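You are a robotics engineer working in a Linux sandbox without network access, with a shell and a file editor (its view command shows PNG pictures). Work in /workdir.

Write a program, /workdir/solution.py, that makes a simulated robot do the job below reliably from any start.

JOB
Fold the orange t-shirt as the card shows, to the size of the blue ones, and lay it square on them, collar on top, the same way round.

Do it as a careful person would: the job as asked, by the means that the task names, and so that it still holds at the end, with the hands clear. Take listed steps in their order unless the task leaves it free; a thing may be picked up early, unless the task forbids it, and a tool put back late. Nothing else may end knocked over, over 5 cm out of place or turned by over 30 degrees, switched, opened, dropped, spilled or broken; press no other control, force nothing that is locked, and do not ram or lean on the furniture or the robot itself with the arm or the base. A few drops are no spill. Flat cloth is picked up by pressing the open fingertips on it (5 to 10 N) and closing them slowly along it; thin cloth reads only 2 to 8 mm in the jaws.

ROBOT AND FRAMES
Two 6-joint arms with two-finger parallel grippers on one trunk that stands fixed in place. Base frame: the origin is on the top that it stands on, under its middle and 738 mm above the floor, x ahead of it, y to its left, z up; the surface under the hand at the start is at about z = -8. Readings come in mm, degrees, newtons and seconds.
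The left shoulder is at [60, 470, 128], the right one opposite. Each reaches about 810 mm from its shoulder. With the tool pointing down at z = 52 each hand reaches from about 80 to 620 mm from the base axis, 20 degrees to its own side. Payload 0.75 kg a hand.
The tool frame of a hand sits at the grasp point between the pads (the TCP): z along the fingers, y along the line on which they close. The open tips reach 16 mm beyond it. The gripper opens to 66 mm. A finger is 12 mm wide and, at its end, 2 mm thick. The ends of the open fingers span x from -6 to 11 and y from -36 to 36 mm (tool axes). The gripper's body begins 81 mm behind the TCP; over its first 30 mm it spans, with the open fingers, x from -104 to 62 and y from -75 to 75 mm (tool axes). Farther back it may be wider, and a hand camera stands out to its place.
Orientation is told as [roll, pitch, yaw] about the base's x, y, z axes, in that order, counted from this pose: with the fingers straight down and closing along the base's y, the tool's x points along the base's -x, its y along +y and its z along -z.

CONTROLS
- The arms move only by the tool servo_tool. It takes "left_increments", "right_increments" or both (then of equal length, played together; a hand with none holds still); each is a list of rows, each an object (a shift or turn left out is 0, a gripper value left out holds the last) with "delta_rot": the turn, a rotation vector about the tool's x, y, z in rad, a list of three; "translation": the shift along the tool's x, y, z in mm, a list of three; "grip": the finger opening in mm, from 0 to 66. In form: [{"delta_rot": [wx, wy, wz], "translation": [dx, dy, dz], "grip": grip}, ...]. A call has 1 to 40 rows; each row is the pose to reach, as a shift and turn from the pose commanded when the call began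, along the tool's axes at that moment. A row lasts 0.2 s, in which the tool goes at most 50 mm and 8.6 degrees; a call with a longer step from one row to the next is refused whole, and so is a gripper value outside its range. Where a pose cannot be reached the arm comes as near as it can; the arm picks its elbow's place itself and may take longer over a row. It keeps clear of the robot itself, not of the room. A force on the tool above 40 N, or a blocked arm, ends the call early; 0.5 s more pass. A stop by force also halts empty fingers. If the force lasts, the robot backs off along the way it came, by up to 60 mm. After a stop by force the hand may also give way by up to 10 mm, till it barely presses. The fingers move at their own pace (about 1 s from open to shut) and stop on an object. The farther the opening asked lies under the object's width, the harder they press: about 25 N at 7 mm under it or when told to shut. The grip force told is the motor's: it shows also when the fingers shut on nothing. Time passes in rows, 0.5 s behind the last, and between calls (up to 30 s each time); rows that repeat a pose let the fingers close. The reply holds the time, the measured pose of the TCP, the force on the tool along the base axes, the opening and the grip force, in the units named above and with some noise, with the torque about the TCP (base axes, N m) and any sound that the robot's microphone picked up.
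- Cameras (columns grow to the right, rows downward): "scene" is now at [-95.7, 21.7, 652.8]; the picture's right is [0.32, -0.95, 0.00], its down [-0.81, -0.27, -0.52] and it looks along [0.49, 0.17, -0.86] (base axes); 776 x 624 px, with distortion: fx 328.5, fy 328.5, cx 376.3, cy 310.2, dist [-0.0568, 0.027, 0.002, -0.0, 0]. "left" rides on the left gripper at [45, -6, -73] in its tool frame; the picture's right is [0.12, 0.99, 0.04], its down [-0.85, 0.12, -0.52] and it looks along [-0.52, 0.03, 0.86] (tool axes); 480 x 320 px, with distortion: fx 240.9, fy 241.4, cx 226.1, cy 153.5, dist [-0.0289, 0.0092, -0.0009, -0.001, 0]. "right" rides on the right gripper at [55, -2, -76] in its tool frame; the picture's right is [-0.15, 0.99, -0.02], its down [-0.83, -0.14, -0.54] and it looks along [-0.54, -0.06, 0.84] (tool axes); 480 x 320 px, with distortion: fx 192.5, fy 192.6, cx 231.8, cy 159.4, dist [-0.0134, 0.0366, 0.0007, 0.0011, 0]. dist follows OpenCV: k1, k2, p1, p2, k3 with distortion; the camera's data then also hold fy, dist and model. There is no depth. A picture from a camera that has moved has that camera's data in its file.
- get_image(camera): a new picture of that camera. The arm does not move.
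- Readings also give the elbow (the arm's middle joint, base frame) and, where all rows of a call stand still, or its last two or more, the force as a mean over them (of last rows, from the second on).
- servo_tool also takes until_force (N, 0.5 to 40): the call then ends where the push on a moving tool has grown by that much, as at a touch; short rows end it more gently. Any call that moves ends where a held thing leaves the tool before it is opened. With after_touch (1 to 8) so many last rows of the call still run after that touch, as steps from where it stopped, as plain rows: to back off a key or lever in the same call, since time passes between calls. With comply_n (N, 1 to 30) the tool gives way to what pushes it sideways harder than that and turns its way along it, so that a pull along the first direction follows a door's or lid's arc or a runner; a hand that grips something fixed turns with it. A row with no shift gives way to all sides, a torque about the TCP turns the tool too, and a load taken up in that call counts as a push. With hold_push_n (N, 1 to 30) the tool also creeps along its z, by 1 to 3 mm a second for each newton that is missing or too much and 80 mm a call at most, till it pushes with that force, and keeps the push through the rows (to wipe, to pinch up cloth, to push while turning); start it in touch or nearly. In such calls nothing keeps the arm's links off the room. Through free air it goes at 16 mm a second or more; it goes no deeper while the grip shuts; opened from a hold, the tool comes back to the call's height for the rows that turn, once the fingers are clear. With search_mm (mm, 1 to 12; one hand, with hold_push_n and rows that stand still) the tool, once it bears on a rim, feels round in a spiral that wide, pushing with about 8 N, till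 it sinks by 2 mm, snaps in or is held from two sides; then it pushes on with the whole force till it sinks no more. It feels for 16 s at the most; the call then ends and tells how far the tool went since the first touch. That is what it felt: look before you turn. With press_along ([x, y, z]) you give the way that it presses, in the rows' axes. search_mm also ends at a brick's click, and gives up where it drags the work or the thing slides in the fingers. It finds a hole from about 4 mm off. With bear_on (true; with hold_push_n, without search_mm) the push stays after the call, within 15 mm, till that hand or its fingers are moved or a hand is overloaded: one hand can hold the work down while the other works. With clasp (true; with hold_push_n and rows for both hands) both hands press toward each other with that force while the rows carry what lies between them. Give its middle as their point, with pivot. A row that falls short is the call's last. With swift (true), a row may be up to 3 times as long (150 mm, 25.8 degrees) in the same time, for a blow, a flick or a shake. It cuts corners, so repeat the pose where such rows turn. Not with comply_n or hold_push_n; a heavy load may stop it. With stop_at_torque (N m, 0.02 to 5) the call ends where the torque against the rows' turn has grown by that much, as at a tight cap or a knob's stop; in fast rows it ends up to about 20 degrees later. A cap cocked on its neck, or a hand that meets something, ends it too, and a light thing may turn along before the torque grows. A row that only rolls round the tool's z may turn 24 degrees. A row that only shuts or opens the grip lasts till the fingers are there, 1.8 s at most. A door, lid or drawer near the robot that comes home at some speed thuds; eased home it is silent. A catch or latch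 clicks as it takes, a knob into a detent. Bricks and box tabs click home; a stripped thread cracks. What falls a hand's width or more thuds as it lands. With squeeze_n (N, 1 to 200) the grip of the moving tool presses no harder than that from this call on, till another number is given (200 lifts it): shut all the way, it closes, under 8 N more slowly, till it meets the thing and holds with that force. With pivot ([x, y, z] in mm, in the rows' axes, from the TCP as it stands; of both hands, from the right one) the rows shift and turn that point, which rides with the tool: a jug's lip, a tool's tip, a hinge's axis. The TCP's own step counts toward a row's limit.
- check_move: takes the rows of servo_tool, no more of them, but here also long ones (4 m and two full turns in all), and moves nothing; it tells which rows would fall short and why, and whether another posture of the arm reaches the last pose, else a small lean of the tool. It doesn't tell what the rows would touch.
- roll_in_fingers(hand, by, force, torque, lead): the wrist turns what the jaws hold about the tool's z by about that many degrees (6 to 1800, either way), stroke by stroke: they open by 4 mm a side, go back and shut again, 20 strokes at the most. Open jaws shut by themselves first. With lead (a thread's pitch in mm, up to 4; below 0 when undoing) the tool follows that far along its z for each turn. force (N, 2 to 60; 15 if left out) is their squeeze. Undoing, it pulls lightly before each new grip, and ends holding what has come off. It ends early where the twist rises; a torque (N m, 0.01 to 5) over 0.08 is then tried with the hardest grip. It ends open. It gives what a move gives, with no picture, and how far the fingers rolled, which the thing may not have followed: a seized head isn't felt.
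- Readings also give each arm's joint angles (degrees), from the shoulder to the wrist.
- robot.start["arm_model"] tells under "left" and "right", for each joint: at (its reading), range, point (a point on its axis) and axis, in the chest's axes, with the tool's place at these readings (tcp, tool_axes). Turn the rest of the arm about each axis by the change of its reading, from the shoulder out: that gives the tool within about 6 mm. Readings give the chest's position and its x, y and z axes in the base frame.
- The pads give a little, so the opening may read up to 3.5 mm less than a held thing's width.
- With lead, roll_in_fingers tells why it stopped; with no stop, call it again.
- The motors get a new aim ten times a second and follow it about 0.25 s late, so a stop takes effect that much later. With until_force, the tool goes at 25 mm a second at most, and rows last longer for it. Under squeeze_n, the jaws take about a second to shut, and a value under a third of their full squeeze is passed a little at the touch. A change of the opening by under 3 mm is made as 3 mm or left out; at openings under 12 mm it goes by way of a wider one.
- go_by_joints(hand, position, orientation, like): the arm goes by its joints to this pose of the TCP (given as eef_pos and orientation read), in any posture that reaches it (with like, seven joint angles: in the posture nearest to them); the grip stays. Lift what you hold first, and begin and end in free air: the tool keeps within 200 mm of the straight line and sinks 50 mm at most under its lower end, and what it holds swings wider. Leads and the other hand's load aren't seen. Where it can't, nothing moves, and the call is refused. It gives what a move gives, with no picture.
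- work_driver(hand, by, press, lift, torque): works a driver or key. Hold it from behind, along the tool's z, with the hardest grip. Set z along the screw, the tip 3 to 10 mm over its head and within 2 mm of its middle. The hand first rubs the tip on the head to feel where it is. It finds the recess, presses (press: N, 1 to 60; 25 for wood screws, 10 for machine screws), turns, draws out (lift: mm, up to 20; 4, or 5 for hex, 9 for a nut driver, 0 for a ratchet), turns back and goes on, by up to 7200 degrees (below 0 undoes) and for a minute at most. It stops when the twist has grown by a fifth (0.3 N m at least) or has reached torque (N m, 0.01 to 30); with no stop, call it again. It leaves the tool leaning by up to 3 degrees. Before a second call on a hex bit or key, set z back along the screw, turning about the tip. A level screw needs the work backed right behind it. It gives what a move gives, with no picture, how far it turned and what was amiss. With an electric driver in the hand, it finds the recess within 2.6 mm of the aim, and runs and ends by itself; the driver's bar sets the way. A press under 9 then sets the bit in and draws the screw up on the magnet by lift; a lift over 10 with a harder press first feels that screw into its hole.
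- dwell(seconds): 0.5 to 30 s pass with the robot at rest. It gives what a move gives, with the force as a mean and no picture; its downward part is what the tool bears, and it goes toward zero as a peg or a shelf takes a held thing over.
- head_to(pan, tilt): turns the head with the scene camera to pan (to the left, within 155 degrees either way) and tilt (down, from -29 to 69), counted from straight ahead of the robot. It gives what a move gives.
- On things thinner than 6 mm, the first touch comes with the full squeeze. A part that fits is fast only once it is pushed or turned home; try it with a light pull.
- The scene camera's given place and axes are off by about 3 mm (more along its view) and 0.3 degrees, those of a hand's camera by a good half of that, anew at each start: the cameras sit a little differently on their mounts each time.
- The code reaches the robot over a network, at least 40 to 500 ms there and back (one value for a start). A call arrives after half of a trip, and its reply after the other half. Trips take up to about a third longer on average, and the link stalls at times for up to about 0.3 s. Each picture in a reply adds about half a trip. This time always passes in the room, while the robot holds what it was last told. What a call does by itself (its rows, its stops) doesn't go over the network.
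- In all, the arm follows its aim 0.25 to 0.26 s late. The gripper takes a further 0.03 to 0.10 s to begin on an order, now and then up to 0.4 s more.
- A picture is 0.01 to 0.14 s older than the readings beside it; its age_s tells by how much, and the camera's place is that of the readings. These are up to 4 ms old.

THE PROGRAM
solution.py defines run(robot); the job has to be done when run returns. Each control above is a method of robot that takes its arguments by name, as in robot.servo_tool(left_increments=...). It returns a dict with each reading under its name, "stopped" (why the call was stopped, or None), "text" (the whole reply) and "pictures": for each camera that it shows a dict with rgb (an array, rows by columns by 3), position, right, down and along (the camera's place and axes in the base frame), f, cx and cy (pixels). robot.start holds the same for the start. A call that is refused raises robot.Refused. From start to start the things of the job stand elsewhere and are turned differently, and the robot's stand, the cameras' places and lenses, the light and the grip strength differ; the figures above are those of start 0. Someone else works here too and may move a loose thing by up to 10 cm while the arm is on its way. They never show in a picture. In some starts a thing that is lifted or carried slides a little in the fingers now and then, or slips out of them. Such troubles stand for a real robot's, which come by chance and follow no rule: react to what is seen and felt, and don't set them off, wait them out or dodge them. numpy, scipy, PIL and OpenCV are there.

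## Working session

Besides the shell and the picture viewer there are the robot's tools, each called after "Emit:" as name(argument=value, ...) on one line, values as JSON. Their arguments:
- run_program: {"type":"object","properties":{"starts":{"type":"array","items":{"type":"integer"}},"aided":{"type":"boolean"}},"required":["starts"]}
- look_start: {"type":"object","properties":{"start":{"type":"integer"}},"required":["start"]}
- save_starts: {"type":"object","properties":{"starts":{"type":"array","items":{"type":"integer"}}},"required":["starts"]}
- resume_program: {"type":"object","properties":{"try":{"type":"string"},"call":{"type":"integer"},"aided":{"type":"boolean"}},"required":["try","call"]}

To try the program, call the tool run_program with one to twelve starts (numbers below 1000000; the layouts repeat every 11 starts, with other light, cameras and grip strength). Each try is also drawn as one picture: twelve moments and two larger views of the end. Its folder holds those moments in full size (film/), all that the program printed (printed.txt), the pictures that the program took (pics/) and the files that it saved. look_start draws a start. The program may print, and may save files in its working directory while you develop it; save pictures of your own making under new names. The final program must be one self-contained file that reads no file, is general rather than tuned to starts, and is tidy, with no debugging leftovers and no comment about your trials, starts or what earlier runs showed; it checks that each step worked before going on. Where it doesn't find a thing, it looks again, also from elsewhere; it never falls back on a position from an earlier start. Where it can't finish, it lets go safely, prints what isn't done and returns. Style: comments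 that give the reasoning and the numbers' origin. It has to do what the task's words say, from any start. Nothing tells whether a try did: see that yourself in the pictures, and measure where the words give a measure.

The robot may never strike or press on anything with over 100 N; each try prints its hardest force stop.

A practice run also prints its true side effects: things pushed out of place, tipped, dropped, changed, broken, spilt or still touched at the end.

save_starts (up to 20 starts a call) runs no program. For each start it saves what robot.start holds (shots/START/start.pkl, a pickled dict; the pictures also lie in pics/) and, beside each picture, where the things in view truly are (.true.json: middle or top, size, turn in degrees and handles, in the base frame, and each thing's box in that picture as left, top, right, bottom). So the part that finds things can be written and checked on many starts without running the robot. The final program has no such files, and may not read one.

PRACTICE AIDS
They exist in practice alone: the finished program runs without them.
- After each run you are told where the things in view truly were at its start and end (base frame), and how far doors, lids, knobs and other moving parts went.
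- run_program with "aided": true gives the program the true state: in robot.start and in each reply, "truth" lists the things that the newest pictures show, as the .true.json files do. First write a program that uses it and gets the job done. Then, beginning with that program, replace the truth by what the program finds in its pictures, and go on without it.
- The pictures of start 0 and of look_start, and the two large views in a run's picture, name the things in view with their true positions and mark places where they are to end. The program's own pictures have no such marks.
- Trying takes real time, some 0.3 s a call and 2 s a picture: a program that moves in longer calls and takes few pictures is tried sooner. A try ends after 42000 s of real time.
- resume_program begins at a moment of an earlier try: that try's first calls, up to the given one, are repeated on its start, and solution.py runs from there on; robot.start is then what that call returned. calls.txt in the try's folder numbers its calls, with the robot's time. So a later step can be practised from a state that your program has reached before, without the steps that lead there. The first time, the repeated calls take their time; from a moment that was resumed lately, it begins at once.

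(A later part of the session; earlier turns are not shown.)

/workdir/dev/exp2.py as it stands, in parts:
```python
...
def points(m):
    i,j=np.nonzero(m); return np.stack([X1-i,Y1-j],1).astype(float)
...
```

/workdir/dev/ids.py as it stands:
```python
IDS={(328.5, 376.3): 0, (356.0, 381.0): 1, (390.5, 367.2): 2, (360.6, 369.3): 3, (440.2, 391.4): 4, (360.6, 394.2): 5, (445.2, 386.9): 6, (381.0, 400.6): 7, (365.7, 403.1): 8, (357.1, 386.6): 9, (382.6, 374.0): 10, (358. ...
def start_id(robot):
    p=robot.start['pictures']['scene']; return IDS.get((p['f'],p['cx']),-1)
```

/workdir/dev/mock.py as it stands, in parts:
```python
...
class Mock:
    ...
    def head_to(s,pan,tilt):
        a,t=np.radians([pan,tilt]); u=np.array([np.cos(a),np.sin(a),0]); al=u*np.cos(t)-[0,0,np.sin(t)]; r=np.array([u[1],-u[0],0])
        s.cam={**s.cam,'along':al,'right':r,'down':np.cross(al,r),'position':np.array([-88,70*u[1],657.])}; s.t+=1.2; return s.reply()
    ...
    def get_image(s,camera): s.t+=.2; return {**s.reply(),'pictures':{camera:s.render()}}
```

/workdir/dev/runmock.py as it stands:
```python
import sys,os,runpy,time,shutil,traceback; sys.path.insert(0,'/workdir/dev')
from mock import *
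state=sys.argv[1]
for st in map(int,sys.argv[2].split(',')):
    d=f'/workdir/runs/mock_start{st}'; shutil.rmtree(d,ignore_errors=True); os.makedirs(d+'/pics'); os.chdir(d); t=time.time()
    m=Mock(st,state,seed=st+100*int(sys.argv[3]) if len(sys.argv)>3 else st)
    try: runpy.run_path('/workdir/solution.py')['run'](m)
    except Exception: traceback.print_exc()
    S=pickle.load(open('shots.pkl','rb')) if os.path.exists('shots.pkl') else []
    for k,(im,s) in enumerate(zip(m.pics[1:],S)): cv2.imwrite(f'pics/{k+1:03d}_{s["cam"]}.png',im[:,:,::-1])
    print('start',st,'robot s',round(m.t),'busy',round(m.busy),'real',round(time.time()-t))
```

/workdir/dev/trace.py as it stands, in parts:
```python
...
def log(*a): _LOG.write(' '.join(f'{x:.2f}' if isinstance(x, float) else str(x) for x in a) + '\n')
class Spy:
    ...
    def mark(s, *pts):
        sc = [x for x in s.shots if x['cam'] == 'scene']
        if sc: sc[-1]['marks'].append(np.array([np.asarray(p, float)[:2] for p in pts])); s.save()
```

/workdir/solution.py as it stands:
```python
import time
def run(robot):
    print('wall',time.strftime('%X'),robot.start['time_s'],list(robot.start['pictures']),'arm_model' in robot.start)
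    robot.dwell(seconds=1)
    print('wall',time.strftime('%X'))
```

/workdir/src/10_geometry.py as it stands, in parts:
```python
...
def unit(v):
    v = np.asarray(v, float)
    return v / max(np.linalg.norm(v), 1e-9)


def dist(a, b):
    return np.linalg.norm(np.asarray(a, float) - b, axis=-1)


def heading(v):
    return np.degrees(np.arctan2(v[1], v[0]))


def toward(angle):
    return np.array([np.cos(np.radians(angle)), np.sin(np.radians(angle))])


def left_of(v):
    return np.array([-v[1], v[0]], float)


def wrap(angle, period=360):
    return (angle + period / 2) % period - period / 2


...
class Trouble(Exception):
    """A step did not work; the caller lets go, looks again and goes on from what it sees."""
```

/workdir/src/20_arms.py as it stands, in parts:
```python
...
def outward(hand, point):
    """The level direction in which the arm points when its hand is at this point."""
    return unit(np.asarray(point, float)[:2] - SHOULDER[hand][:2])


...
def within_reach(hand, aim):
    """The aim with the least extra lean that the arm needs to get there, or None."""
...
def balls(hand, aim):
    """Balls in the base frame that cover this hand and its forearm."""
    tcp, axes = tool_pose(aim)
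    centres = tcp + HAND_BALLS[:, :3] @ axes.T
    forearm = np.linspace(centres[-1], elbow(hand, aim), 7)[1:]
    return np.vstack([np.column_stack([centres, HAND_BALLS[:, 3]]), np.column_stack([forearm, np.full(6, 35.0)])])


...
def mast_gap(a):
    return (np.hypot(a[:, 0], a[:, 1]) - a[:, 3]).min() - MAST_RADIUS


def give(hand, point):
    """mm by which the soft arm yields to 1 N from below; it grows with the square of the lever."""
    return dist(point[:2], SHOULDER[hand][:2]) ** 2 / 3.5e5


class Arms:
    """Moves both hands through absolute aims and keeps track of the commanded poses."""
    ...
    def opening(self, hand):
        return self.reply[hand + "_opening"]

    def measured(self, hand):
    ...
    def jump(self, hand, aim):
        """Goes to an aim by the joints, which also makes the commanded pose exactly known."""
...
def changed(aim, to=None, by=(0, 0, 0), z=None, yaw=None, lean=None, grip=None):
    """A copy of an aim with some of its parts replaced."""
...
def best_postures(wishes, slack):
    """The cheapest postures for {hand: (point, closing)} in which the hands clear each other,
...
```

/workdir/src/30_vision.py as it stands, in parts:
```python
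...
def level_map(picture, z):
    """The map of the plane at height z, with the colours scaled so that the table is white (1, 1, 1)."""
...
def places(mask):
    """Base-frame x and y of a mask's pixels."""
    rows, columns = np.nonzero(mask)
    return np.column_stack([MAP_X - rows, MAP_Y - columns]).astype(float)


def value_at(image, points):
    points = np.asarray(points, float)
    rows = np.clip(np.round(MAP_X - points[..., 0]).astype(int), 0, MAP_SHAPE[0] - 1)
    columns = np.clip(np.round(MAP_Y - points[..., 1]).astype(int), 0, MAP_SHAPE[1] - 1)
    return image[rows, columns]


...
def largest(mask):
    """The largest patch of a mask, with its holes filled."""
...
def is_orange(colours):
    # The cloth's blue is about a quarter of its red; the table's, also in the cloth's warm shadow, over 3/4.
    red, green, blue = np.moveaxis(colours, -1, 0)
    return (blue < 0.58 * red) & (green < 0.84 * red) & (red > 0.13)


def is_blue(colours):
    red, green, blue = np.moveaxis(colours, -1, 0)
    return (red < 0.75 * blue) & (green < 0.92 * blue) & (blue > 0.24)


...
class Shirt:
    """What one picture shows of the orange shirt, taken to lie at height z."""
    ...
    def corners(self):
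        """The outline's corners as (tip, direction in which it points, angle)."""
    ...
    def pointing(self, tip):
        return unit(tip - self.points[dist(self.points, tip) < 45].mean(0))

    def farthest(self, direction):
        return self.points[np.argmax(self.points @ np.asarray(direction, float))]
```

```bash
cd /workdir; cat > src/40_handling.py <<'E'
# ---------------------------------------------------------------------------
# Handling cloth: the moves that all steps of the job are made of.
# ---------------------------------------------------------------------------

TRAVEL_Z = 115.0    # fingertips at this height pass over the heap and the pile
NEAR_X, FAR_X = 125.0, 535.0    # between the trunk and the end of both arms' common reach


def parked(hand):
    """An aim beside the work, out of the scene camera's way."""
    return np.array([300.0, 440.0 * SIDE[hand], 230.0, 0.0, 0.0, 0.0, 50.0])


def clear_of_mast(hand, aim):
    """The aim, leant so far that the hand's body stays off the trunk."""
    for extra in range(0, 45, 4):
        leant = within_reach(hand, changed(aim, lean=aim[4:6] - extra * unit(aim[:2])))
        if leant is not None and mast_gap(balls(hand, leant)) > 15:
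            return leant
    raise Trouble(f"the {hand} hand cannot get to {np.round(aim[:3])}")


class Handling:
    def __init__(self, robot):
        self.robot = robot
        self.arms = Arms(robot)
        self.table = 0.0    # height of the table
        self.floor = {}     # the same, as each arm reads it

    def picture(self):
        return self.robot.get_image(camera="scene")["pictures"]["scene"]

    def look(self, height=4):
        """The shirt as it lies now, its border taken to be this far above the table."""
        return Shirt(self.picture(), self.table + height)

    def park(self, hands=HANDS):
        arms = self.arms
        rise = {hand: changed(arms.aim[hand], z=TRAVEL_Z) for hand in hands if arms.aim[hand][2] < TRAVEL_Z - 30}
        arms.go(rise, {hand: parked(hand) for hand in hands})
        for hand in sorted(arms.unsure.intersection(hands)):
            arms.jump(hand, parked(hand))

    def hover(self, aims, opening, above=32):
        """Brings open hands over their aims.  Returns the aims, shifted against what the soft joints miss."""
        arms = self.arms
        arms.go({hand: changed(aim, z=max(TRAVEL_Z, aim[2] + 70), grip=opening) for hand, aim in aims.items()},
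                {hand: changed(aim, by=[0, 0, above], grip=opening) for hand, aim in aims.items()})
        misses = {hand: aim[:2] - arms.measured(hand)[:2] for hand, aim in aims.items()}
        if max(np.linalg.norm(miss) for miss in misses.values()) > 25:
            arms.unsure.update(aims)
            raise Trouble("a hand did not get to its place")
        return {hand: changed(aim, by=at(0.7 * misses[hand], 0), grip=opening) for hand, aim in aims.items()}

    def pinch(self, wishes, opening=50, slack=45, push=4.0):
        """Pinches up cloth from the table at {hand: (point, closing direction)}."""
        _, aims = best_postures({hand: (at(point, self.floor[hand]), closing)
                                 for hand, (point, closing) in wishes.items()}, slack)
        if aims is None:
            raise Trouble("the cloth is out of reach there")
        aims = self.hover(aims, opening)

        def pressed(extra, grip):
            return {hand: changed(aim, by=[0, 0, extra - push * give(hand, aim)], grip=grip)
                    for hand, aim in aims.items()}

        self.arms.go({**pressed(1.5, opening), "rows": 3}, pressed(0, 0.7 * opening), pressed(-1.5, 0.4 * opening),
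                     pressed(0, 0), pressed(1.5, 0), pressed(3, 0), {**pressed(35, 0), "rows": 2})
        self.check_hold(wishes)

    def check_hold(self, hands):
        for hand in hands:
            if self.arms.opening(hand) < 1.0:    # cloth reads 2 mm or more, empty jaws 0
                raise Trouble(f"the {hand} hand holds nothing")

    def let_go(self, hands, away=None, opening=30):
        """Opens, draws the fingers off the cloth and parks."""
        aims = {hand: self.arms.aim[hand] for hand in hands}
        away = away or {hand: np.zeros(2) for hand in hands}
        self.arms.go({hand: changed(aim, by=[0, 0, 1.5], grip=opening) for hand, aim in aims.items()},
                     {hand: changed(aim, by=[0, 0, 3], grip=opening) for hand, aim in aims.items()},
                     {hand: changed(aim, by=at(away[hand], 25), grip=opening) for hand, aim in aims.items()},
                     {hand: changed(aim, by=at(away[hand], 90), grip=opening) for hand, aim in aims.items()})
        self.park(hands)

    def carried(self, hand, point, turn=0.0):
        """The aim that takes a holding hand to a point, as upright as it can be, turned as far as its wrist allows."""
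        arm = heading(outward(hand, point))
        yaw = arm + np.clip(self.arms.aim[hand][3] + turn - arm, -130, 130)
        return clear_of_mast(hand, changed(self.arms.aim[hand], to=point, yaw=yaw, lean=0))

    def span(self):
        """From the right hand's aim to the left one's."""
        return self.arms.aim["left"][:2] - self.arms.aim["right"][:2]

    def pair(self, middle, z, width, angle=90.0):
        """Aims for both hands, the left one lying from the right one in the direction angle."""
        turn = wrap(angle - heading(self.span()))
        return {hand: self.carried(hand, at(middle + SIDE[hand] * width / 2 * toward(angle), z), turn)
                for hand in HANDS}

    def lift_pair(self, middle, z, angle=90.0):
        """Lifts what both hands hold, then swings them round each other at a constant distance."""
        start = (self.arms.aim["left"][:3] + self.arms.aim["right"][:3]) / 2
        width, first = dist(self.arms.aim["left"][:3], self.arms.aim["right"][:3]), heading(self.span())
        self.arms.go(*[self.pair(start[:2] + share * (middle - start[:2]), start[2] + rise * (z - start[2]),
                                 width, first + share * wrap(angle - first))
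                       for share, rise in ((0.15, 0.4), (0.55, 0.8), (1, 1))])
        self.check_hold(HANDS)

    def stretch(self, limit):
        """Draws the hands apart till the cloth holds the soft arms back.  Returns their distance then."""
        arms, lags = self.arms, []
        while True:
            width = np.linalg.norm(self.span())
            reached = dist(arms.measured("left")[:2], arms.measured("right")[:2])
            lags.append(width - reached)
            # Friction alone leaves the hands up to about 14 mm short.
            if lags[-1] > max(min(lags), 12) + 9 or width >= limit - 1:
                return reached
            step = at(unit(self.span()) * min(20, (limit - width) / 2), 0)
            arms.go({hand: changed(arms.aim[hand], by=SIDE[hand] * step) for hand in HANDS})


E
cat > dev/exp3.py <<'E'
class Job(Handling):
    def survey(self):
        for hand in HANDS: self.arms.jump(hand, parked(hand))
        self.robot.head_to(pan=0, tilt=54)
        picture = self.picture()
        colours = level_map(picture, 0.0)
        taken = largest(is_orange(colours)) | largest(is_blue(colours))
        room = ndimage.distance_transform_edt(~taken)
        aims = {}
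        for hand in HANDS:
            spots = np.array([(x, y * SIDE[hand]) for y in (130, 200, 270, 340) for x in (440, 480, 330, 140)], float)
            spot = spots[np.argmax(np.minimum(value_at(room, spots), 60))]
            aims[hand] = changed(parked(hand), to=at(spot, -10), yaw=heading(outward(hand, spot)))
        aims = self.hover(aims, 20)
        self.arms.go({**aims, "rows": 4})
        self.floor = {hand: self.arms.measured(hand)[2] for hand in HANDS}
        self.table = float(np.mean(list(self.floor.values())))
        self.park()
        self.pile = places(largest(is_blue(level_map(picture, self.table + 28))))
        self.free = "left" if self.pile[:, 1].mean() < 0 else "right"
        self.side = SIDE[self.free]
        self.edge = float((self.pile[:, 1] * self.side).max())
        self.lane = self.side * max(0, self.edge + 170)

    def corner_wish(self, shirt, tip, depth=19):
        out = shirt.pointing(tip)
        self.robot.mark(tip, tip - depth * out)
        return tip - depth * out, left_of(out)

    def draw_out(self):
        arms, side = self.arms, self.side
        shirt = self.look(35)
        middle = shirt.points.mean(0)
        hand = self.free if middle[1] * side > -30 else OTHER[self.free]
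        aim = changed(parked(hand), to=at(middle, self.table + 42), yaw=heading(outward(hand, middle)))
        arms.go({hand: changed(aim, z=140)}, {hand: aim, "step": 35}, *[{hand: changed(aim, by=[0, 0, -1.5 * k], grip=0)} for k in (1, 2, 3, 4)],
                {hand: changed(aim, z=200, grip=0)})
        self.check_hold([hand])
        y = max(-60, self.edge + 90)
        arms.go({hand: self.carried(hand, [320, side * y, 370])}, {hand: self.carried(hand, [320, side * (y + 320), 45]), "step": 45})
        self.let_go([hand])

    def diagonal(self):
        arms, side = self.arms, self.side
        first, second = OTHER[self.free], self.free
        shirt = self.look()
        self.pinch({first: self.corner_wish(shirt, shirt.farthest([0, -side]))})
        y = max(-90, self.edge + 60)
        arms.go({first: self.carried(first, [300, side * 165, 520])}, {}, {first: self.carried(first, [300, side * y, 250]), "step": 40})
        shirt = self.look()
        self.pinch({second: self.corner_wish(shirt, shirt.farthest([0, side]))})
        lane = side * max(0, self.edge + 275)
        arms.go({second: self.carried(second, [380, lane + side * 170, 340]), first: self.carried(first, [380, lane - side * 170, 340])})
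        width = self.stretch(480)
        arms.go(self.pair(np.array([490, lane]), 310, width), {**self.pair(np.array([225, lane]), 35, width), "step": 45})
        self.let_go(HANDS)

    def lay(self, width, variant):
        arms = self.arms
        P = lambda x, z: self.pair(np.array([x, self.lane]), z + self.table, width)
        if variant == 0:
            arms.go({**P(550, 420), "step": 35}, {**P(190, 40), "step": 45}, {**P(NEAR_X, 14), "step": 30})
        elif variant == 1:
            arms.go({**P(520, 430), "step": 45}, {}, {**P(400, 330), "step": 85}, {**P(200, 50), "step": 90}, {**P(NEAR_X, 14), "step": 45}, swift=True)
        elif variant == 2:
            arms.go({**P(300, 440), "step": 45}, {**P(480, 420), "step": 100}, {**P(380, 250), "step": 110}, {**P(220, 50), "step": 95}, {**P(NEAR_X, 14), "step": 45}, swift=True)

    def assign(self, shirt, a, b):
        best = None
        for p, q in ((a, b), (b, a)):
            if abs(wrap(heading(p - q) - 90)) > 110: continue
            w = {"left": self.corner_wish(shirt, p), "right": self.corner_wish(shirt, q)}
            cost, aims = best_postures({h: (at(v[0], self.table), v[1]) for h, v in w.items()}, 90)
            if aims: yield cost + .2 * abs(wrap(heading(p - q) - 90)), w

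def run(robot):
    sid = start_id(robot)
    robot = Spy(robot); job = robot.job = Job(robot); arms = job.arms
    job.survey(); side = job.side
    def attempt(f):
        try: f()
        except Trouble as e:
            log('TROUBLE', e); job.let_go(HANDS)
    attempt(job.draw_out); attempt(job.diagonal)
    def cycle():
        shirt = job.look()
        H = np.array(robot.T['own_corners'])[:2, :2]
        C = np.array([c[0] for c in shirt.corners()])
        tips = [C[dist(C, h).argmin()] for h in H]
        log('corner errors', [round(float(dist(t, h))) for t, h in zip(tips, H)])
        if dist(*tips) < 120: tips[1] = C[np.argmin(abs(dist(C, tips[0]) - 290))]
        # face down results if the left hand takes the first hem corner
        ways = [(c + 100 * (dist(w['left'][0], H[0]) > dist(w['right'][0], H[0])), k, w) for k, (c, w) in enumerate(job.assign(shirt, *tips))]
        if not ways:
            tip = min(tips, key=lambda t: abs(t[1])); hand = 'left' if tip[1] > 0 else 'right'; log('fetch')
            job.pinch({hand: job.corner_wish(shirt, tip)}, slack=90)
            arms.go({hand: job.carried(hand, [np.clip(tip[0], 170, 400), 0, 50])}); job.let_go([hand]); return
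        w = min(ways)[2]; swap = dist(w['left'][0], H[0]) > dist(w['right'][0], H[0])
        job.pinch(w, slack=90)
        if swap and k > 0:
            log('swap'); ang = 0 if side > 0 else 180
            job.lift_pair(np.array([300, side * 130]), 400, ang)
            width = np.linalg.norm(job.span())
            arms.go(job.pair(np.array([300, side * 140]), 170, width, ang), job.pair(np.array([290, side * max(-40, job.edge + 65)]), job.table + 14, width, ang))
        else:
            v = (sid + k) % 3; log('variant', v)
            job.lift_pair(np.array([380, job.lane]), 450)
            width = job.stretch(300 if np.linalg.norm(job.span()) < 280 else 400); log('width', width)
            job.picture()
            job.lay(width, v)
        job.let_go(HANDS)
    for k in range(4): attempt(cycle)
    job.look()
E
cat src/[1-4]*.py dev/trace.py dev/ids.py dev/exp3.py > solution.py; python3 dev/runmock.py heap 4,9 && python3 dev/sheet.py mock "*" 3 9 all row; grep -h -E "TROUBLE|swap|fetch|corner" runs/mock*/log.txt
```

```text
start 4 robot s 91 busy 34 real 6
start 9 robot s 86 busy 34 real 6
TROUBLE the cloth is out of reach there
corner errors [27, 19]
fetch
corner errors [29, 33]
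corner errors [27, 24]
corner errors [29, 14]
TROUBLE the cloth is out of reach there
corner errors [21, 22]
fetch
corner errors [24, 41]
corner errors [15, 34]
corner errors [17, 25]
```

View /workdir/pics/a.png

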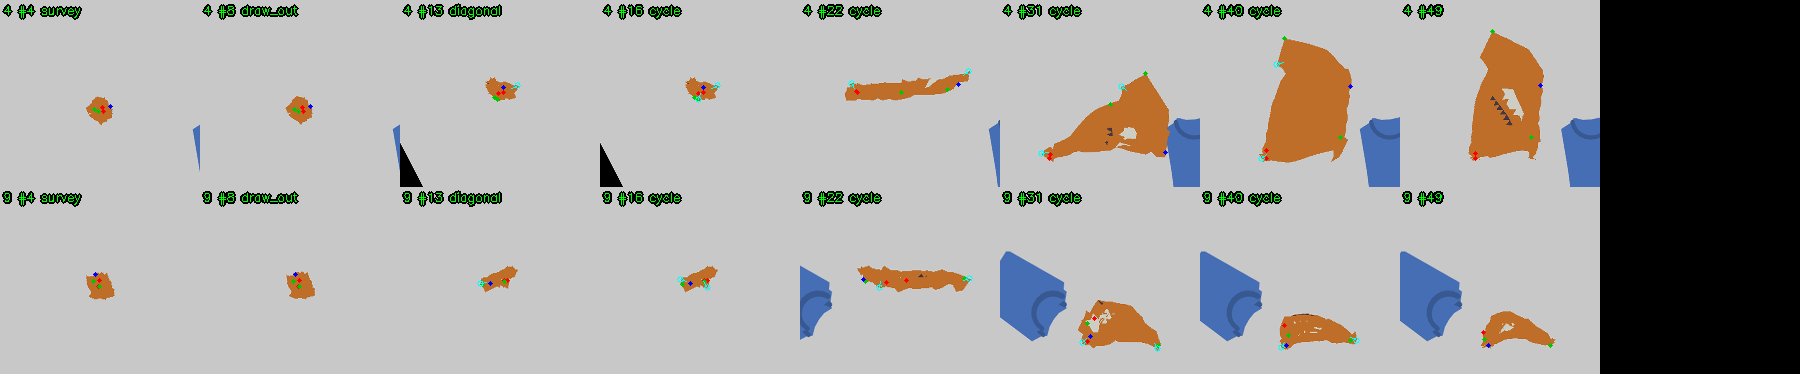

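```bash
cd /workdir && ls -la . src dev runs | head -100 && cat src/10_geometry.py src/20_arms.py
```

```text
.:
total 64
drwxr-xr-x  8 agent agent  4096 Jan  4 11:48 .
drwxr-xr-x 22 root  root   4096 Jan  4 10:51 ..
drwxr-xr-x  2 agent agent  4096 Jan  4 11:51 dev
drwxr-xr-x  2 agent agent  4096 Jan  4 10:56 pics
drwxr-xr-x 30 agent agent  4096 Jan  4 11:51 runs
drwxr-xr-x 22 agent agent  4096 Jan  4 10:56 shots
-rw-r--r--  1 agent agent 31893 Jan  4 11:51 solution.py
drwxr-xr-x  2 agent agent  4096 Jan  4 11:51 src
drwxr-xr-x  3 agent agent  4096 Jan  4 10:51 start0

dev:
total 84
drwxr-xr-x 2 agent agent  4096 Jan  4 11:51 .
drwxr-xr-x 8 agent agent  4096 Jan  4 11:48 ..
-rw-r--r-- 1 agent agent   691 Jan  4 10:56 cam.py
-rw-r--r-- 1 agent agent 13588 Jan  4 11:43 exp2.py
-rw-r--r-- 1 agent agent  6150 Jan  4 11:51 exp3.py
-rw-r--r-- 1 agent agent   492 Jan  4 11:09 ids.py
-rw-r--r-- 1 agent agent  2948 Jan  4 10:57 lib0.py
-rw-r--r-- 1 agent agent 10736 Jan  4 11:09 lib1.py
-rw-r--r-- 1 agent agent  8817 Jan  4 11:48 mock.py
-rw-r--r-- 1 agent agent   745 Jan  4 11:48 runmock.py
-rw-r--r-- 1 agent agent  2019 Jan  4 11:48 sheet.py
-rw-r--r-- 1 agent agent  2924 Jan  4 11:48 trace.py
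-rw-r--r-- 1 agent agent  1203 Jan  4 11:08 util.py

runs:
total 120
drwxr-xr-x 30 agent agent 4096 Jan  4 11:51 .
drwxr-xr-x  8 agent agent 4096 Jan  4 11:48 ..
drwxr-xr-x  3 agent agent 4096 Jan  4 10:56 002_start1
drwxr-xr-x  4 agent agent 4096 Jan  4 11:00 003_start6
drwxr-xr-x  4 agent agent 4096 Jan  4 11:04 004_start0
drwxr-xr-x  4 agent agent 4096 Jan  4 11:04 004_start10
drwxr-xr-x  4 agent agent 4096 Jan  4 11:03 004_start2
drwxr-xr-x  4 agent agent 4096 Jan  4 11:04 004_start4
drwxr-xr-x  4 agent agent 4096 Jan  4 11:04 004_start7
drwxr-xr-x  4 agent agent 4096 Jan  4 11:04 004_start9
drwxr-xr-x  4 agent agent 4096 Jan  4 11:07 005_start4
drwxr-xr-x  4 agent agent 4096 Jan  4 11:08 005_start6
drwxr-xr-x  4 agent agent 4096 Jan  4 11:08 005_start7
drwxr-xr-x  4 agent agent 4096 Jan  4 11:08 005_start9
drwxr-xr-x  4 agent agent 4096 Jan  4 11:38 006_start0
drwxr-xr-x  4 agent agent 4096 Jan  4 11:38 006_start1
drwxr-xr-x  4 agent agent 4096 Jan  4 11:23 006_start10
drwxr-xr-x  4 agent agent 4096 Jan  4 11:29 006_start17
drwxr-xr-x  4 agent agent 4096 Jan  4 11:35 006_start2
drwxr-xr-x  4 agent agent 4096 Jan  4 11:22 006_start3
drwxr-xr-x  4 agent agent 4096 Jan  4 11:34 006_start4
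drwxr-xr-x  4 agent agent 4096 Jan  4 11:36 006_start5
drwxr-xr-x  4 agent agent 4096 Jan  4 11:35 006_start6
drwxr-xr-x  4 agent agent 4096 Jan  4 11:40 006_start7
drwxr-xr-x  4 agent agent 4096 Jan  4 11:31 006_start8
drwxr-xr-x  4 agent agent 4096 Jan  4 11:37 006_start9
drwxr-xr-x  3 agent agent 4096 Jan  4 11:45 007_start2
drwxr-xr-x  3 agent agent 4096 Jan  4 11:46 008_start2
drwxr-xr-x  3 agent agent 4096 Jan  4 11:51 mock_start4
drwxr-xr-x  3 agent agent 4096 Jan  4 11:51 mock_start9

src:
total 40
drwxr-xr-x 2 agent agent  4096 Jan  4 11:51 .
drwxr-xr-x 8 agent agent  4096 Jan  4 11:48 ..
-rw-r--r-- 1 agent agent  1009 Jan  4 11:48 10_geometry.py
-rw-r--r-- 1 agent agent 10060 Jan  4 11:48 20_arms.py
-rw-r--r-- 1 agent agent  4744 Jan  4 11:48 30_vision.py
-rw-r--r-- 1 agent agent  6514 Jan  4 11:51 40_handling.py
import itertools

import cv2
import numpy as np
from scipy import ndimage
from scipy.spatial.transform import Rotation

# ---------------------------------------------------------------------------
# Geometry.  Lengths are in mm and angles in degrees, in the base frame.
# ---------------------------------------------------------------------------


def unit(v):
    v = np.asarray(v, float)
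    return v / max(np.linalg.norm(v), 1e-9)


def dist(a, b):
    return np.linalg.norm(np.asarray(a, float) - b, axis=-1)


def heading(v):
    return np.degrees(np.arctan2(v[1], v[0]))


def toward(angle):
    return np.array([np.cos(np.radians(angle)), np.sin(np.radians(angle))])


def left_of(v):
    return np.array([-v[1], v[0]], float)


def wrap(angle, period=360):
    return (angle + period / 2) % period - period / 2


def at(xy, z):
    return np.array([xy[0], xy[1], z], float)


class Trouble(Exception):
    """A step did not work; the caller lets go, looks again and goes on from what it sees."""


# ---------------------------------------------------------------------------
# The arms.  A hand's aim is [x, y, z, yaw, lean x, lean y, opening]: the point
# between the fingertips, the turn about the vertical, and the way and angle in
# which the fingers point off the vertical.
# ---------------------------------------------------------------------------

HANDS = ("left", "right")
SIDE = {"left": 1, "right": -1}
OTHER = {"left": "right", "right": "left"}
SHOULDER = {hand: np.array([60.0, 470.0 * SIDE[hand], 128.0]) for hand in HANDS}
UPPER_ARM, FOREARM, WRIST = 305.9, 300.0, 200.0    # distances of the joint points in arm_model
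TIP = 16.0                                         # the fingertips reach this far beyond the TCP
DOWN = np.diag([-1.0, 1.0, -1.0])                  # the tool's axes at orientation [0, 0, 0]
MAST_RADIUS = 30.0                                 # the trunk, as the scene camera shows it
# Balls (x, y, z in tool axes from the TCP, radius) that cover fingers, rail, cameras and wrist.
HAND_BALLS = np.array([[0, -25, -10, 14], [0, 25, -10, 14], [0, -35, -55, 20], [0, 35, -55, 20],
                       [0, -52, -105, 30], [0, 0, -105, 32], [0, 52, -105, 30], [50, 0, -78, 20],
                       [-45, 0, -115, 30], [-78, 0, -110, 32], [0, 0, -150, 40], [0, 0, -200, 40]], float)


def tool_axes(aim):
    lean = Rotation.from_rotvec([aim[5], -aim[4], 0.0], degrees=True)
    return (lean * Rotation.from_euler("z", aim[3], degrees=True)).as_matrix() @ DOWN


def tool_pose(aim):
    axes = tool_axes(aim)
    return aim[:3] - TIP * axes[:, 2], axes


def outward(hand, point):
    """The level direction in which the arm points when its hand is at this point."""
    return unit(np.asarray(point, float)[:2] - SHOULDER[hand][:2])


def elbow(hand, aim):
    """Where the elbow is for this aim, or None if a joint would come within about 5 degrees of its end."""
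    axes = tool_axes(aim)
    wrist = aim[:3] - (WRIST + TIP) * axes[:, 2] - SHOULDER[hand]
    out, span = np.hypot(wrist[0], wrist[1]), np.linalg.norm(wrist)
    if not (out > 70 and 130 < span < UPPER_ARM + FOREARM - 11):
        return None
    slope = np.arctan2(out, wrist[2]) - np.arccos((UPPER_ARM**2 + span**2 - FOREARM**2) / (2 * UPPER_ARM * span))
    joint = UPPER_ARM * at(np.sin(slope) * wrist[:2] / out, np.cos(slope))
    forearm = (wrist - joint) / FOREARM
    hinge = unit(np.cross(forearm, axes[:, 2]))
    bend, roll, twist = np.degrees(np.arccos(np.clip(
        [forearm @ axes[:, 2], hinge[:2] @ left_of(wrist[:2] / out), hinge @ axes[:, 1]], -1, 1)))
    # A nearly straight wrist is avoided too: the forearm would have to spin there.
    if np.degrees(slope) < 78 and 14 < bend < 121 and roll < 80 and twist < 168:
        return SHOULDER[hand] + joint
    return None


def within_reach(hand, aim):
    """The aim with the least extra lean that the arm needs to get there, or None."""
    out = outward(hand, aim)
    for extra in sorted(range(-60, 100, 2), key=abs):
        leant = aim.copy()
        leant[4:6] += extra * out
        if elbow(hand, leant) is not None:
            return leant
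    return None


def balls(hand, aim):
    """Balls in the base frame that cover this hand and its forearm."""
    tcp, axes = tool_pose(aim)
    centres = tcp + HAND_BALLS[:, :3] @ axes.T
    forearm = np.linspace(centres[-1], elbow(hand, aim), 7)[1:]
    return np.vstack([np.column_stack([centres, HAND_BALLS[:, 3]]), np.column_stack([forearm, np.full(6, 35.0)])])


def gap(a, b):
    return (dist(a[:, None, :3], b[None, :, :3]) - a[:, None, 3] - b[None, :, 3]).min()


def mast_gap(a):
    return (np.hypot(a[:, 0], a[:, 1]) - a[:, 3]).min() - MAST_RADIUS


def give(hand, point):
    """mm by which the soft arm yields to 1 N from below; it grows with the square of the lever."""
    return dist(point[:2], SHOULDER[hand][:2]) ** 2 / 3.5e5


class Arms:
    """Moves both hands through absolute aims and keeps track of the commanded poses."""

    def __init__(self, robot):
        self.robot = robot
        self.reply = robot.start
        self.aim = {hand: self.measured(hand) for hand in HANDS}
        self.unsure = set(HANDS)    # hands whose commanded pose is known only as well as it is measured

    def opening(self, hand):
        return self.reply[hand + "_opening"]

    def measured(self, hand):
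        turn = Rotation.from_euler("xyz", self.reply[hand + "_orientation"], degrees=True)
        fingers = turn.apply([0.0, 0.0, -1.0])
        tip = np.array(self.reply[hand + "_eef_pos"]) + TIP * fingers
        lean = unit(fingers[:2]) * np.degrees(np.arccos(np.clip(-fingers[2], -1, 1)))
        upright = Rotation.from_rotvec([-lean[1], lean[0], 0.0], degrees=True) * turn
        arm = heading(outward(hand, tip))
        yaw = arm + wrap(heading(upright.apply([1.0, 0.0, 0.0])) - arm)
        return np.array([*tip, yaw, *lean, np.clip(self.opening(hand), 0, 66)])

    def jump(self, hand, aim):
        """Goes to an aim by the joints, which also makes the commanded pose exactly known."""
        tcp, axes = tool_pose(aim)
        angles = Rotation.from_matrix(axes @ DOWN).as_euler("xyz", degrees=True)
        self.reply = self.robot.go_by_joints(hand=hand, position=tcp.tolist(), orientation=angles.tolist())
        self.aim[hand][:6] = (self.measured(hand) if self.reply["stopped"] else aim)[:6]
        if not self.reply["stopped"]:
            self.unsure.discard(hand)

    def go(self, *legs, **options):
        """Plays legs one after the other.  A leg maps hands to aims and may give "step"
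        (mm a row at most) and "rows" (so many at least); an empty leg waits for one row."""
        hands = [hand for hand in HANDS if any(hand in leg for leg in legs)]
        rows = [{hand: self.aim[hand] for hand in hands}]
        for leg in legs:
            rows += self._rows(rows[-1], leg, 3 if options.get("swift") else 1)
        for first in range(1, len(rows), 40):
            self._play(rows[first:first + 40], options)

    @staticmethod
    def _rows(start, leg, haste):
        def reach(hand, aim):
            leant = within_reach(hand, np.array(aim, float))
            if leant is None:
                raise Trouble(f"the {hand} hand cannot reach {np.round(aim[:3])}")
            return leant

        def stride(a, b):
            # A row may shift by 50 mm and turn by 8.6 degrees.
            (p, r), (q, s) = tool_pose(a), tool_pose(b)
            turn = np.degrees(Rotation.from_matrix(r.T @ s).magnitude())
            return max(dist(p, q) / leg.get("step", 48 * haste), turn / (8.3 * haste))

        end = {hand: reach(hand, leg.get(hand, aim)) for hand, aim in start.items()}
        count = max(leg.get("rows", 1), *(int(np.ceil(stride(start[hand], end[hand]))) for hand in start))
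        for count in range(count, count + 40):
            rows = [{hand: reach(hand, aim + (end[hand] - aim) * k / count) for hand, aim in start.items()}
                    for k in range(1, count + 1)]
            if all(stride(a[hand], b[hand]) <= 1 for a, b in zip([start] + rows, rows) for hand in start):
                return rows
        raise Trouble("there is no smooth way for the hands")

    def _play(self, rows, options):
        increments = {}
        for hand in rows[0]:
            origin, axes = tool_pose(self.aim[hand])
            increments[hand + "_increments"] = [
                {"translation": (axes.T @ (tool_pose(row[hand])[0] - origin)).tolist(),
                 "delta_rot": Rotation.from_matrix(axes.T @ tool_axes(row[hand])).as_rotvec().tolist(),
                 "grip": float(np.clip(row[hand][6], 0, 66))} for row in rows]
        self.reply = self.robot.servo_tool(**increments, **options)
        for hand, aim in rows[-1].items():
            self.aim[hand] = aim.copy()
        if self.reply["stopped"]:
            # After a stop the robot takes the measured pose as the commanded one.
            for hand in rows[0]:
                self.aim[hand][:6] = self.measured(hand)[:6]
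                self.unsure.add(hand)
            raise Trouble(self.reply["stopped"])


def changed(aim, to=None, by=(0, 0, 0), z=None, yaw=None, lean=None, grip=None):
    """A copy of an aim with some of its parts replaced."""
    aim = np.array(aim, float)
    if to is not None:
        aim[:len(to)] = to
    for where, value in ((2, z), (3, yaw), (slice(4, 6), lean), (6, grip)):
        if value is not None:
            aim[where] = value
    aim[:3] += by
    return aim


def postures(hand, point, closing, slack):
    """Ways to stand both fingertips level at a point, closing along a direction give or take
    slack degrees, as (cost, aim, balls), the best first.  Only a lean about the closing line
    keeps the tips level; beyond 40 degrees the hand's camera comes too near the table."""
    arm, found = heading(outward(hand, point)), []
    for off, flip in itertools.product(np.arange(-slack, slack + 1, 15), (90, -90)):
        yaw = arm + wrap(heading(closing) + off + flip - arm)
        for lean in range(-40, 41, 8):
            aim = np.array([*point, yaw, *(lean * toward(yaw)), 0.0])
            if abs(yaw - arm) < 125 and all(elbow(hand, changed(aim, by=[0, 0, dz])) is not None for dz in (-10, 25)):
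                body = balls(hand, aim)
                if mast_gap(body) > 15:
                    found.append((abs(off) + 0.6 * abs(lean) + 0.1 * abs(yaw - arm), aim, body))
    return sorted(found, key=lambda way: way[0])


def best_postures(wishes, slack):
    """The cheapest postures for {hand: (point, closing)} in which the hands clear each other,
    as (cost, {hand: aim}); (inf, None) if there are none."""
    ways = [postures(hand, point, closing, slack) for hand, (point, closing) in wishes.items()]
    for choice in sorted(itertools.product(*ways), key=lambda choice: sum(way[0] for way in choice))[:3000]:
        if len(choice) == 1 or gap(choice[0][2], choice[1][2]) > 20:
            return sum(way[0] for way in choice), {hand: way[1] for hand, way in zip(wishes, choice)}
    return np.inf, None
```

```bash
cd /workdir && cat src/30_vision.py src/40_handling.py
```

```text
# ---------------------------------------------------------------------------
# Seeing.  Pictures are redrawn as maps of a level plane, 1 mm a pixel, with x
# upward and y to the left.
# ---------------------------------------------------------------------------

MAP_X, MAP_Y = 660, 620        # the far and the left border of a map
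MAP_SHAPE = (720, 1240)


def project(picture, points):
    """The pixels at which a camera sees points of the base frame."""
    rays = np.asarray(points, float) - picture["position"]
    depth = np.maximum(rays @ picture["along"], 1.0)
    x, y = rays @ picture["right"] / depth, rays @ picture["down"] / depth
    k1, k2, p1, p2, k3 = picture["dist"]
    r2 = x * x + y * y
    radial = 1 + r2 * (k1 + r2 * (k2 + r2 * k3))
    return np.stack([picture["cx"] + picture["f"] * (x * radial + 2 * p1 * x * y + p2 * (r2 + 2 * x * x)),
                     picture["cy"] + picture["fy"] * (y * radial + 2 * p2 * x * y + p1 * (r2 + 2 * y * y))], -1)


def level_map(picture, z):
    """The map of the plane at height z, with the colours scaled so that the table is white (1, 1, 1)."""
    rows, columns = np.indices(MAP_SHAPE)
    pixels = project(picture, np.stack([MAP_X - rows, MAP_Y - columns, np.full(MAP_SHAPE, z)], -1))
    pixels = pixels.astype(np.float32)
    rgb = cv2.remap(picture["rgb"].astype(np.float32), pixels[..., 0], pixels[..., 1], cv2.INTER_LINEAR)
    # The table is the brightest thing between the arms and covers over half of that space.
    sample = rgb[MAP_X - 520:MAP_X - 60:6, MAP_Y - 360:MAP_Y + 360:6].reshape(-1, 3)
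    light = sample.sum(1)
    return cv2.GaussianBlur(rgb, (0, 0), 1) / np.median(sample[light >= np.median(light)], 0)


def places(mask):
    """Base-frame x and y of a mask's pixels."""
    return np.column_stack([MAP_X - rows, MAP_Y - columns]).astype(float)


def value_at(image, points):
    points = np.asarray(points, float)
    rows = np.clip(np.round(MAP_X - points[..., 0]).astype(int), 0, MAP_SHAPE[0] - 1)
    columns = np.clip(np.round(MAP_Y - points[..., 1]).astype(int), 0, MAP_SHAPE[1] - 1)
    return image[rows, columns]


def disc(radius):
    return cv2.getStructuringElement(cv2.MORPH_ELLIPSE, (2 * radius + 1, 2 * radius + 1))


def largest(mask):
    """The largest patch of a mask, with its holes filled."""
    mask = cv2.morphologyEx(mask.astype(np.uint8), cv2.MORPH_OPEN, disc(2))
    count, labels, stats, _ = cv2.connectedComponentsWithStats(mask)
    if count < 2:
        return np.zeros(mask.shape, bool)
    return ndimage.binary_fill_holes(labels == 1 + stats[1:, cv2.CC_STAT_AREA].argmax())


def is_orange(colours):
    # The cloth's blue is about a quarter of its red; the table's, also in the cloth's warm shadow, over 3/4.
    red, green, blue = np.moveaxis(colours, -1, 0)
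    return (blue < 0.58 * red) & (green < 0.84 * red) & (red > 0.13)


def is_blue(colours):
    red, green, blue = np.moveaxis(colours, -1, 0)
    return (red < 0.75 * blue) & (green < 0.92 * blue) & (blue > 0.24)


def outline(mask):
    """The border of a patch as points 2 mm apart, counterclockwise."""
    contours, _ = cv2.findContours(mask.astype(np.uint8), cv2.RETR_EXTERNAL, cv2.CHAIN_APPROX_NONE)
    pixels = max(contours, key=len)[:, 0].astype(float)
    line = ndimage.gaussian_filter1d([MAP_X, MAP_Y] - pixels[:, ::-1], 2, axis=0, mode="wrap")
    way = np.concatenate([[0], np.cumsum(dist(line[1:], line[:-1]))])
    return np.column_stack([np.interp(np.arange(0, way[-1], 2.0), way, line[:, k]) for k in (0, 1)])


class Shirt:
    """What one picture shows of the orange shirt, taken to lie at height z."""

    def __init__(self, picture, z):
        self.picture = picture
        self.colours = level_map(picture, z)
        self.mask = largest(is_orange(self.colours))
        self.points = places(self.mask)
        self.area = len(self.points)

    def corners(self):
        """The outline's corners as (tip, direction in which it points, angle)."""
        line = outline(self.mask)
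        # The share of a disc round a border point that the cloth covers tells the angle there.
        cover = cv2.filter2D(self.mask.astype(np.float32), -1, disc(30) / disc(30).sum())
        angles = ndimage.gaussian_filter1d(360 * value_at(cover, line), 1.5, mode="wrap")
        sharpest = (angles == ndimage.minimum_filter1d(angles, 31, mode="wrap")) & (angles < 155)
        return [(tip, self.pointing(tip), angle) for tip, angle in zip(line[sharpest], angles[sharpest])]

    def pointing(self, tip):
        return unit(tip - self.points[dist(self.points, tip) < 45].mean(0))

    def farthest(self, direction):
        return self.points[np.argmax(self.points @ np.asarray(direction, float))]


# ---------------------------------------------------------------------------
# Handling cloth: the moves that all steps of the job are made of.
# ---------------------------------------------------------------------------

TRAVEL_Z = 115.0    # fingertips at this height pass over the heap and the pile
NEAR_X, FAR_X = 125.0, 535.0    # between the trunk and the end of both arms' common reach


def parked(hand):
    """An aim beside the work, out of the scene camera's way."""
    return np.array([300.0, 440.0 * SIDE[hand], 230.0, 0.0, 0.0, 0.0, 50.0])


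def clear_of_mast(hand, aim):
    """The aim, leant so far that the hand's body stays off the trunk."""
    for extra in range(0, 45, 4):
        leant = within_reach(hand, changed(aim, lean=aim[4:6] - extra * unit(aim[:2])))
        if leant is not None and mast_gap(balls(hand, leant)) > 15:
            return leant
    raise Trouble(f"the {hand} hand cannot get to {np.round(aim[:3])}")


class Handling:
    def __init__(self, robot):
        self.robot = robot
        self.arms = Arms(robot)
        self.table = 0.0    # height of the table
        self.floor = {}     # the same, as each arm reads it

    def picture(self):
        return self.robot.get_image(camera="scene")["pictures"]["scene"]

    def look(self, height=4):
        """The shirt as it lies now, its border taken to be this far above the table."""
        return Shirt(self.picture(), self.table + height)

    def park(self, hands=HANDS):
        arms = self.arms
        rise = {hand: changed(arms.aim[hand], z=TRAVEL_Z) for hand in hands if arms.aim[hand][2] < TRAVEL_Z - 30}
        arms.go(rise, {hand: parked(hand) for hand in hands})
        for hand in sorted(arms.unsure.intersection(hands)):
            arms.jump(hand, parked(hand))

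    def hover(self, aims, opening, above=32):
        """Brings open hands over their aims.  Returns the aims, shifted against what the soft joints miss."""
        arms = self.arms
        arms.go({hand: changed(aim, z=max(TRAVEL_Z, aim[2] + 70), grip=opening) for hand, aim in aims.items()},
                {hand: changed(aim, by=[0, 0, above], grip=opening) for hand, aim in aims.items()})
        misses = {hand: aim[:2] - arms.measured(hand)[:2] for hand, aim in aims.items()}
        if max(np.linalg.norm(miss) for miss in misses.values()) > 25:
            arms.unsure.update(aims)
            raise Trouble("a hand did not get to its place")
        return {hand: changed(aim, by=at(0.7 * misses[hand], 0), grip=opening) for hand, aim in aims.items()}

    def pinch(self, wishes, opening=50, slack=45, push=4.0):
        """Pinches up cloth from the table at {hand: (point, closing direction)}."""
        _, aims = best_postures({hand: (at(point, self.floor[hand]), closing)
                                 for hand, (point, closing) in wishes.items()}, slack)
        if aims is None:
            raise Trouble("the cloth is out of reach there")
        aims = self.hover(aims, opening)

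        def pressed(extra, grip):
            return {hand: changed(aim, by=[0, 0, extra - push * give(hand, aim)], grip=grip)
                    for hand, aim in aims.items()}

        self.arms.go({**pressed(1.5, opening), "rows": 3}, pressed(0, 0.7 * opening), pressed(-1.5, 0.4 * opening),
                     pressed(0, 0), pressed(1.5, 0), pressed(3, 0), {**pressed(35, 0), "rows": 2})
        self.check_hold(wishes)

    def check_hold(self, hands):
        for hand in hands:
            if self.arms.opening(hand) < 1.0:    # cloth reads 2 mm or more, empty jaws 0
                raise Trouble(f"the {hand} hand holds nothing")

    def let_go(self, hands, away=None, opening=30):
        """Opens, draws the fingers off the cloth and parks."""
        aims = {hand: self.arms.aim[hand] for hand in hands}
        away = away or {hand: np.zeros(2) for hand in hands}
        self.arms.go({hand: changed(aim, by=[0, 0, 1.5], grip=opening) for hand, aim in aims.items()},
                     {hand: changed(aim, by=[0, 0, 3], grip=opening) for hand, aim in aims.items()},
                     {hand: changed(aim, by=at(away[hand], 25), grip=opening) for hand, aim in aims.items()},
                     {hand: changed(aim, by=at(away[hand], 90), grip=opening) for hand, aim in aims.items()})
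        self.park(hands)

    def carried(self, hand, point, turn=0.0):
        """The aim that takes a holding hand to a point, as upright as it can be, turned as far as its wrist allows."""
        arm = heading(outward(hand, point))
        yaw = arm + np.clip(self.arms.aim[hand][3] + turn - arm, -130, 130)
        return clear_of_mast(hand, changed(self.arms.aim[hand], to=point, yaw=yaw, lean=0))

    def span(self):
        """From the right hand's aim to the left one's."""
        return self.arms.aim["left"][:2] - self.arms.aim["right"][:2]

    def pair(self, middle, z, width, angle=90.0):
        """Aims for both hands, the left one lying from the right one in the direction angle."""
        turn = wrap(angle - heading(self.span()))
        return {hand: self.carried(hand, at(middle + SIDE[hand] * width / 2 * toward(angle), z), turn)
                for hand in HANDS}

    def lift_pair(self, middle, z, angle=90.0):
        """Lifts what both hands hold, then swings them round each other at a constant distance."""
        start = (self.arms.aim["left"][:3] + self.arms.aim["right"][:3]) / 2
        width, first = dist(self.arms.aim["left"][:3], self.arms.aim["right"][:3]), heading(self.span())
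        self.arms.go(*[self.pair(start[:2] + share * (middle - start[:2]), start[2] + rise * (z - start[2]),
                                 width, first + share * wrap(angle - first))
                       for share, rise in ((0.15, 0.4), (0.55, 0.8), (1, 1))])
        self.check_hold(HANDS)

    def stretch(self, limit):
        """Draws the hands apart till the cloth holds the soft arms back.  Returns their distance then."""
        arms, lags = self.arms, []
        while True:
            width = np.linalg.norm(self.span())
            reached = dist(arms.measured("left")[:2], arms.measured("right")[:2])
            lags.append(width - reached)
            # Friction alone leaves the hands up to about 14 mm short.
            if lags[-1] > max(min(lags), 12) + 9 or width >= limit - 1:
                return reached
            step = at(unit(self.span()) * min(20, (limit - width) / 2), 0)
            arms.go({hand: changed(arms.aim[hand], by=SIDE[hand] * step) for hand in HANDS})
```

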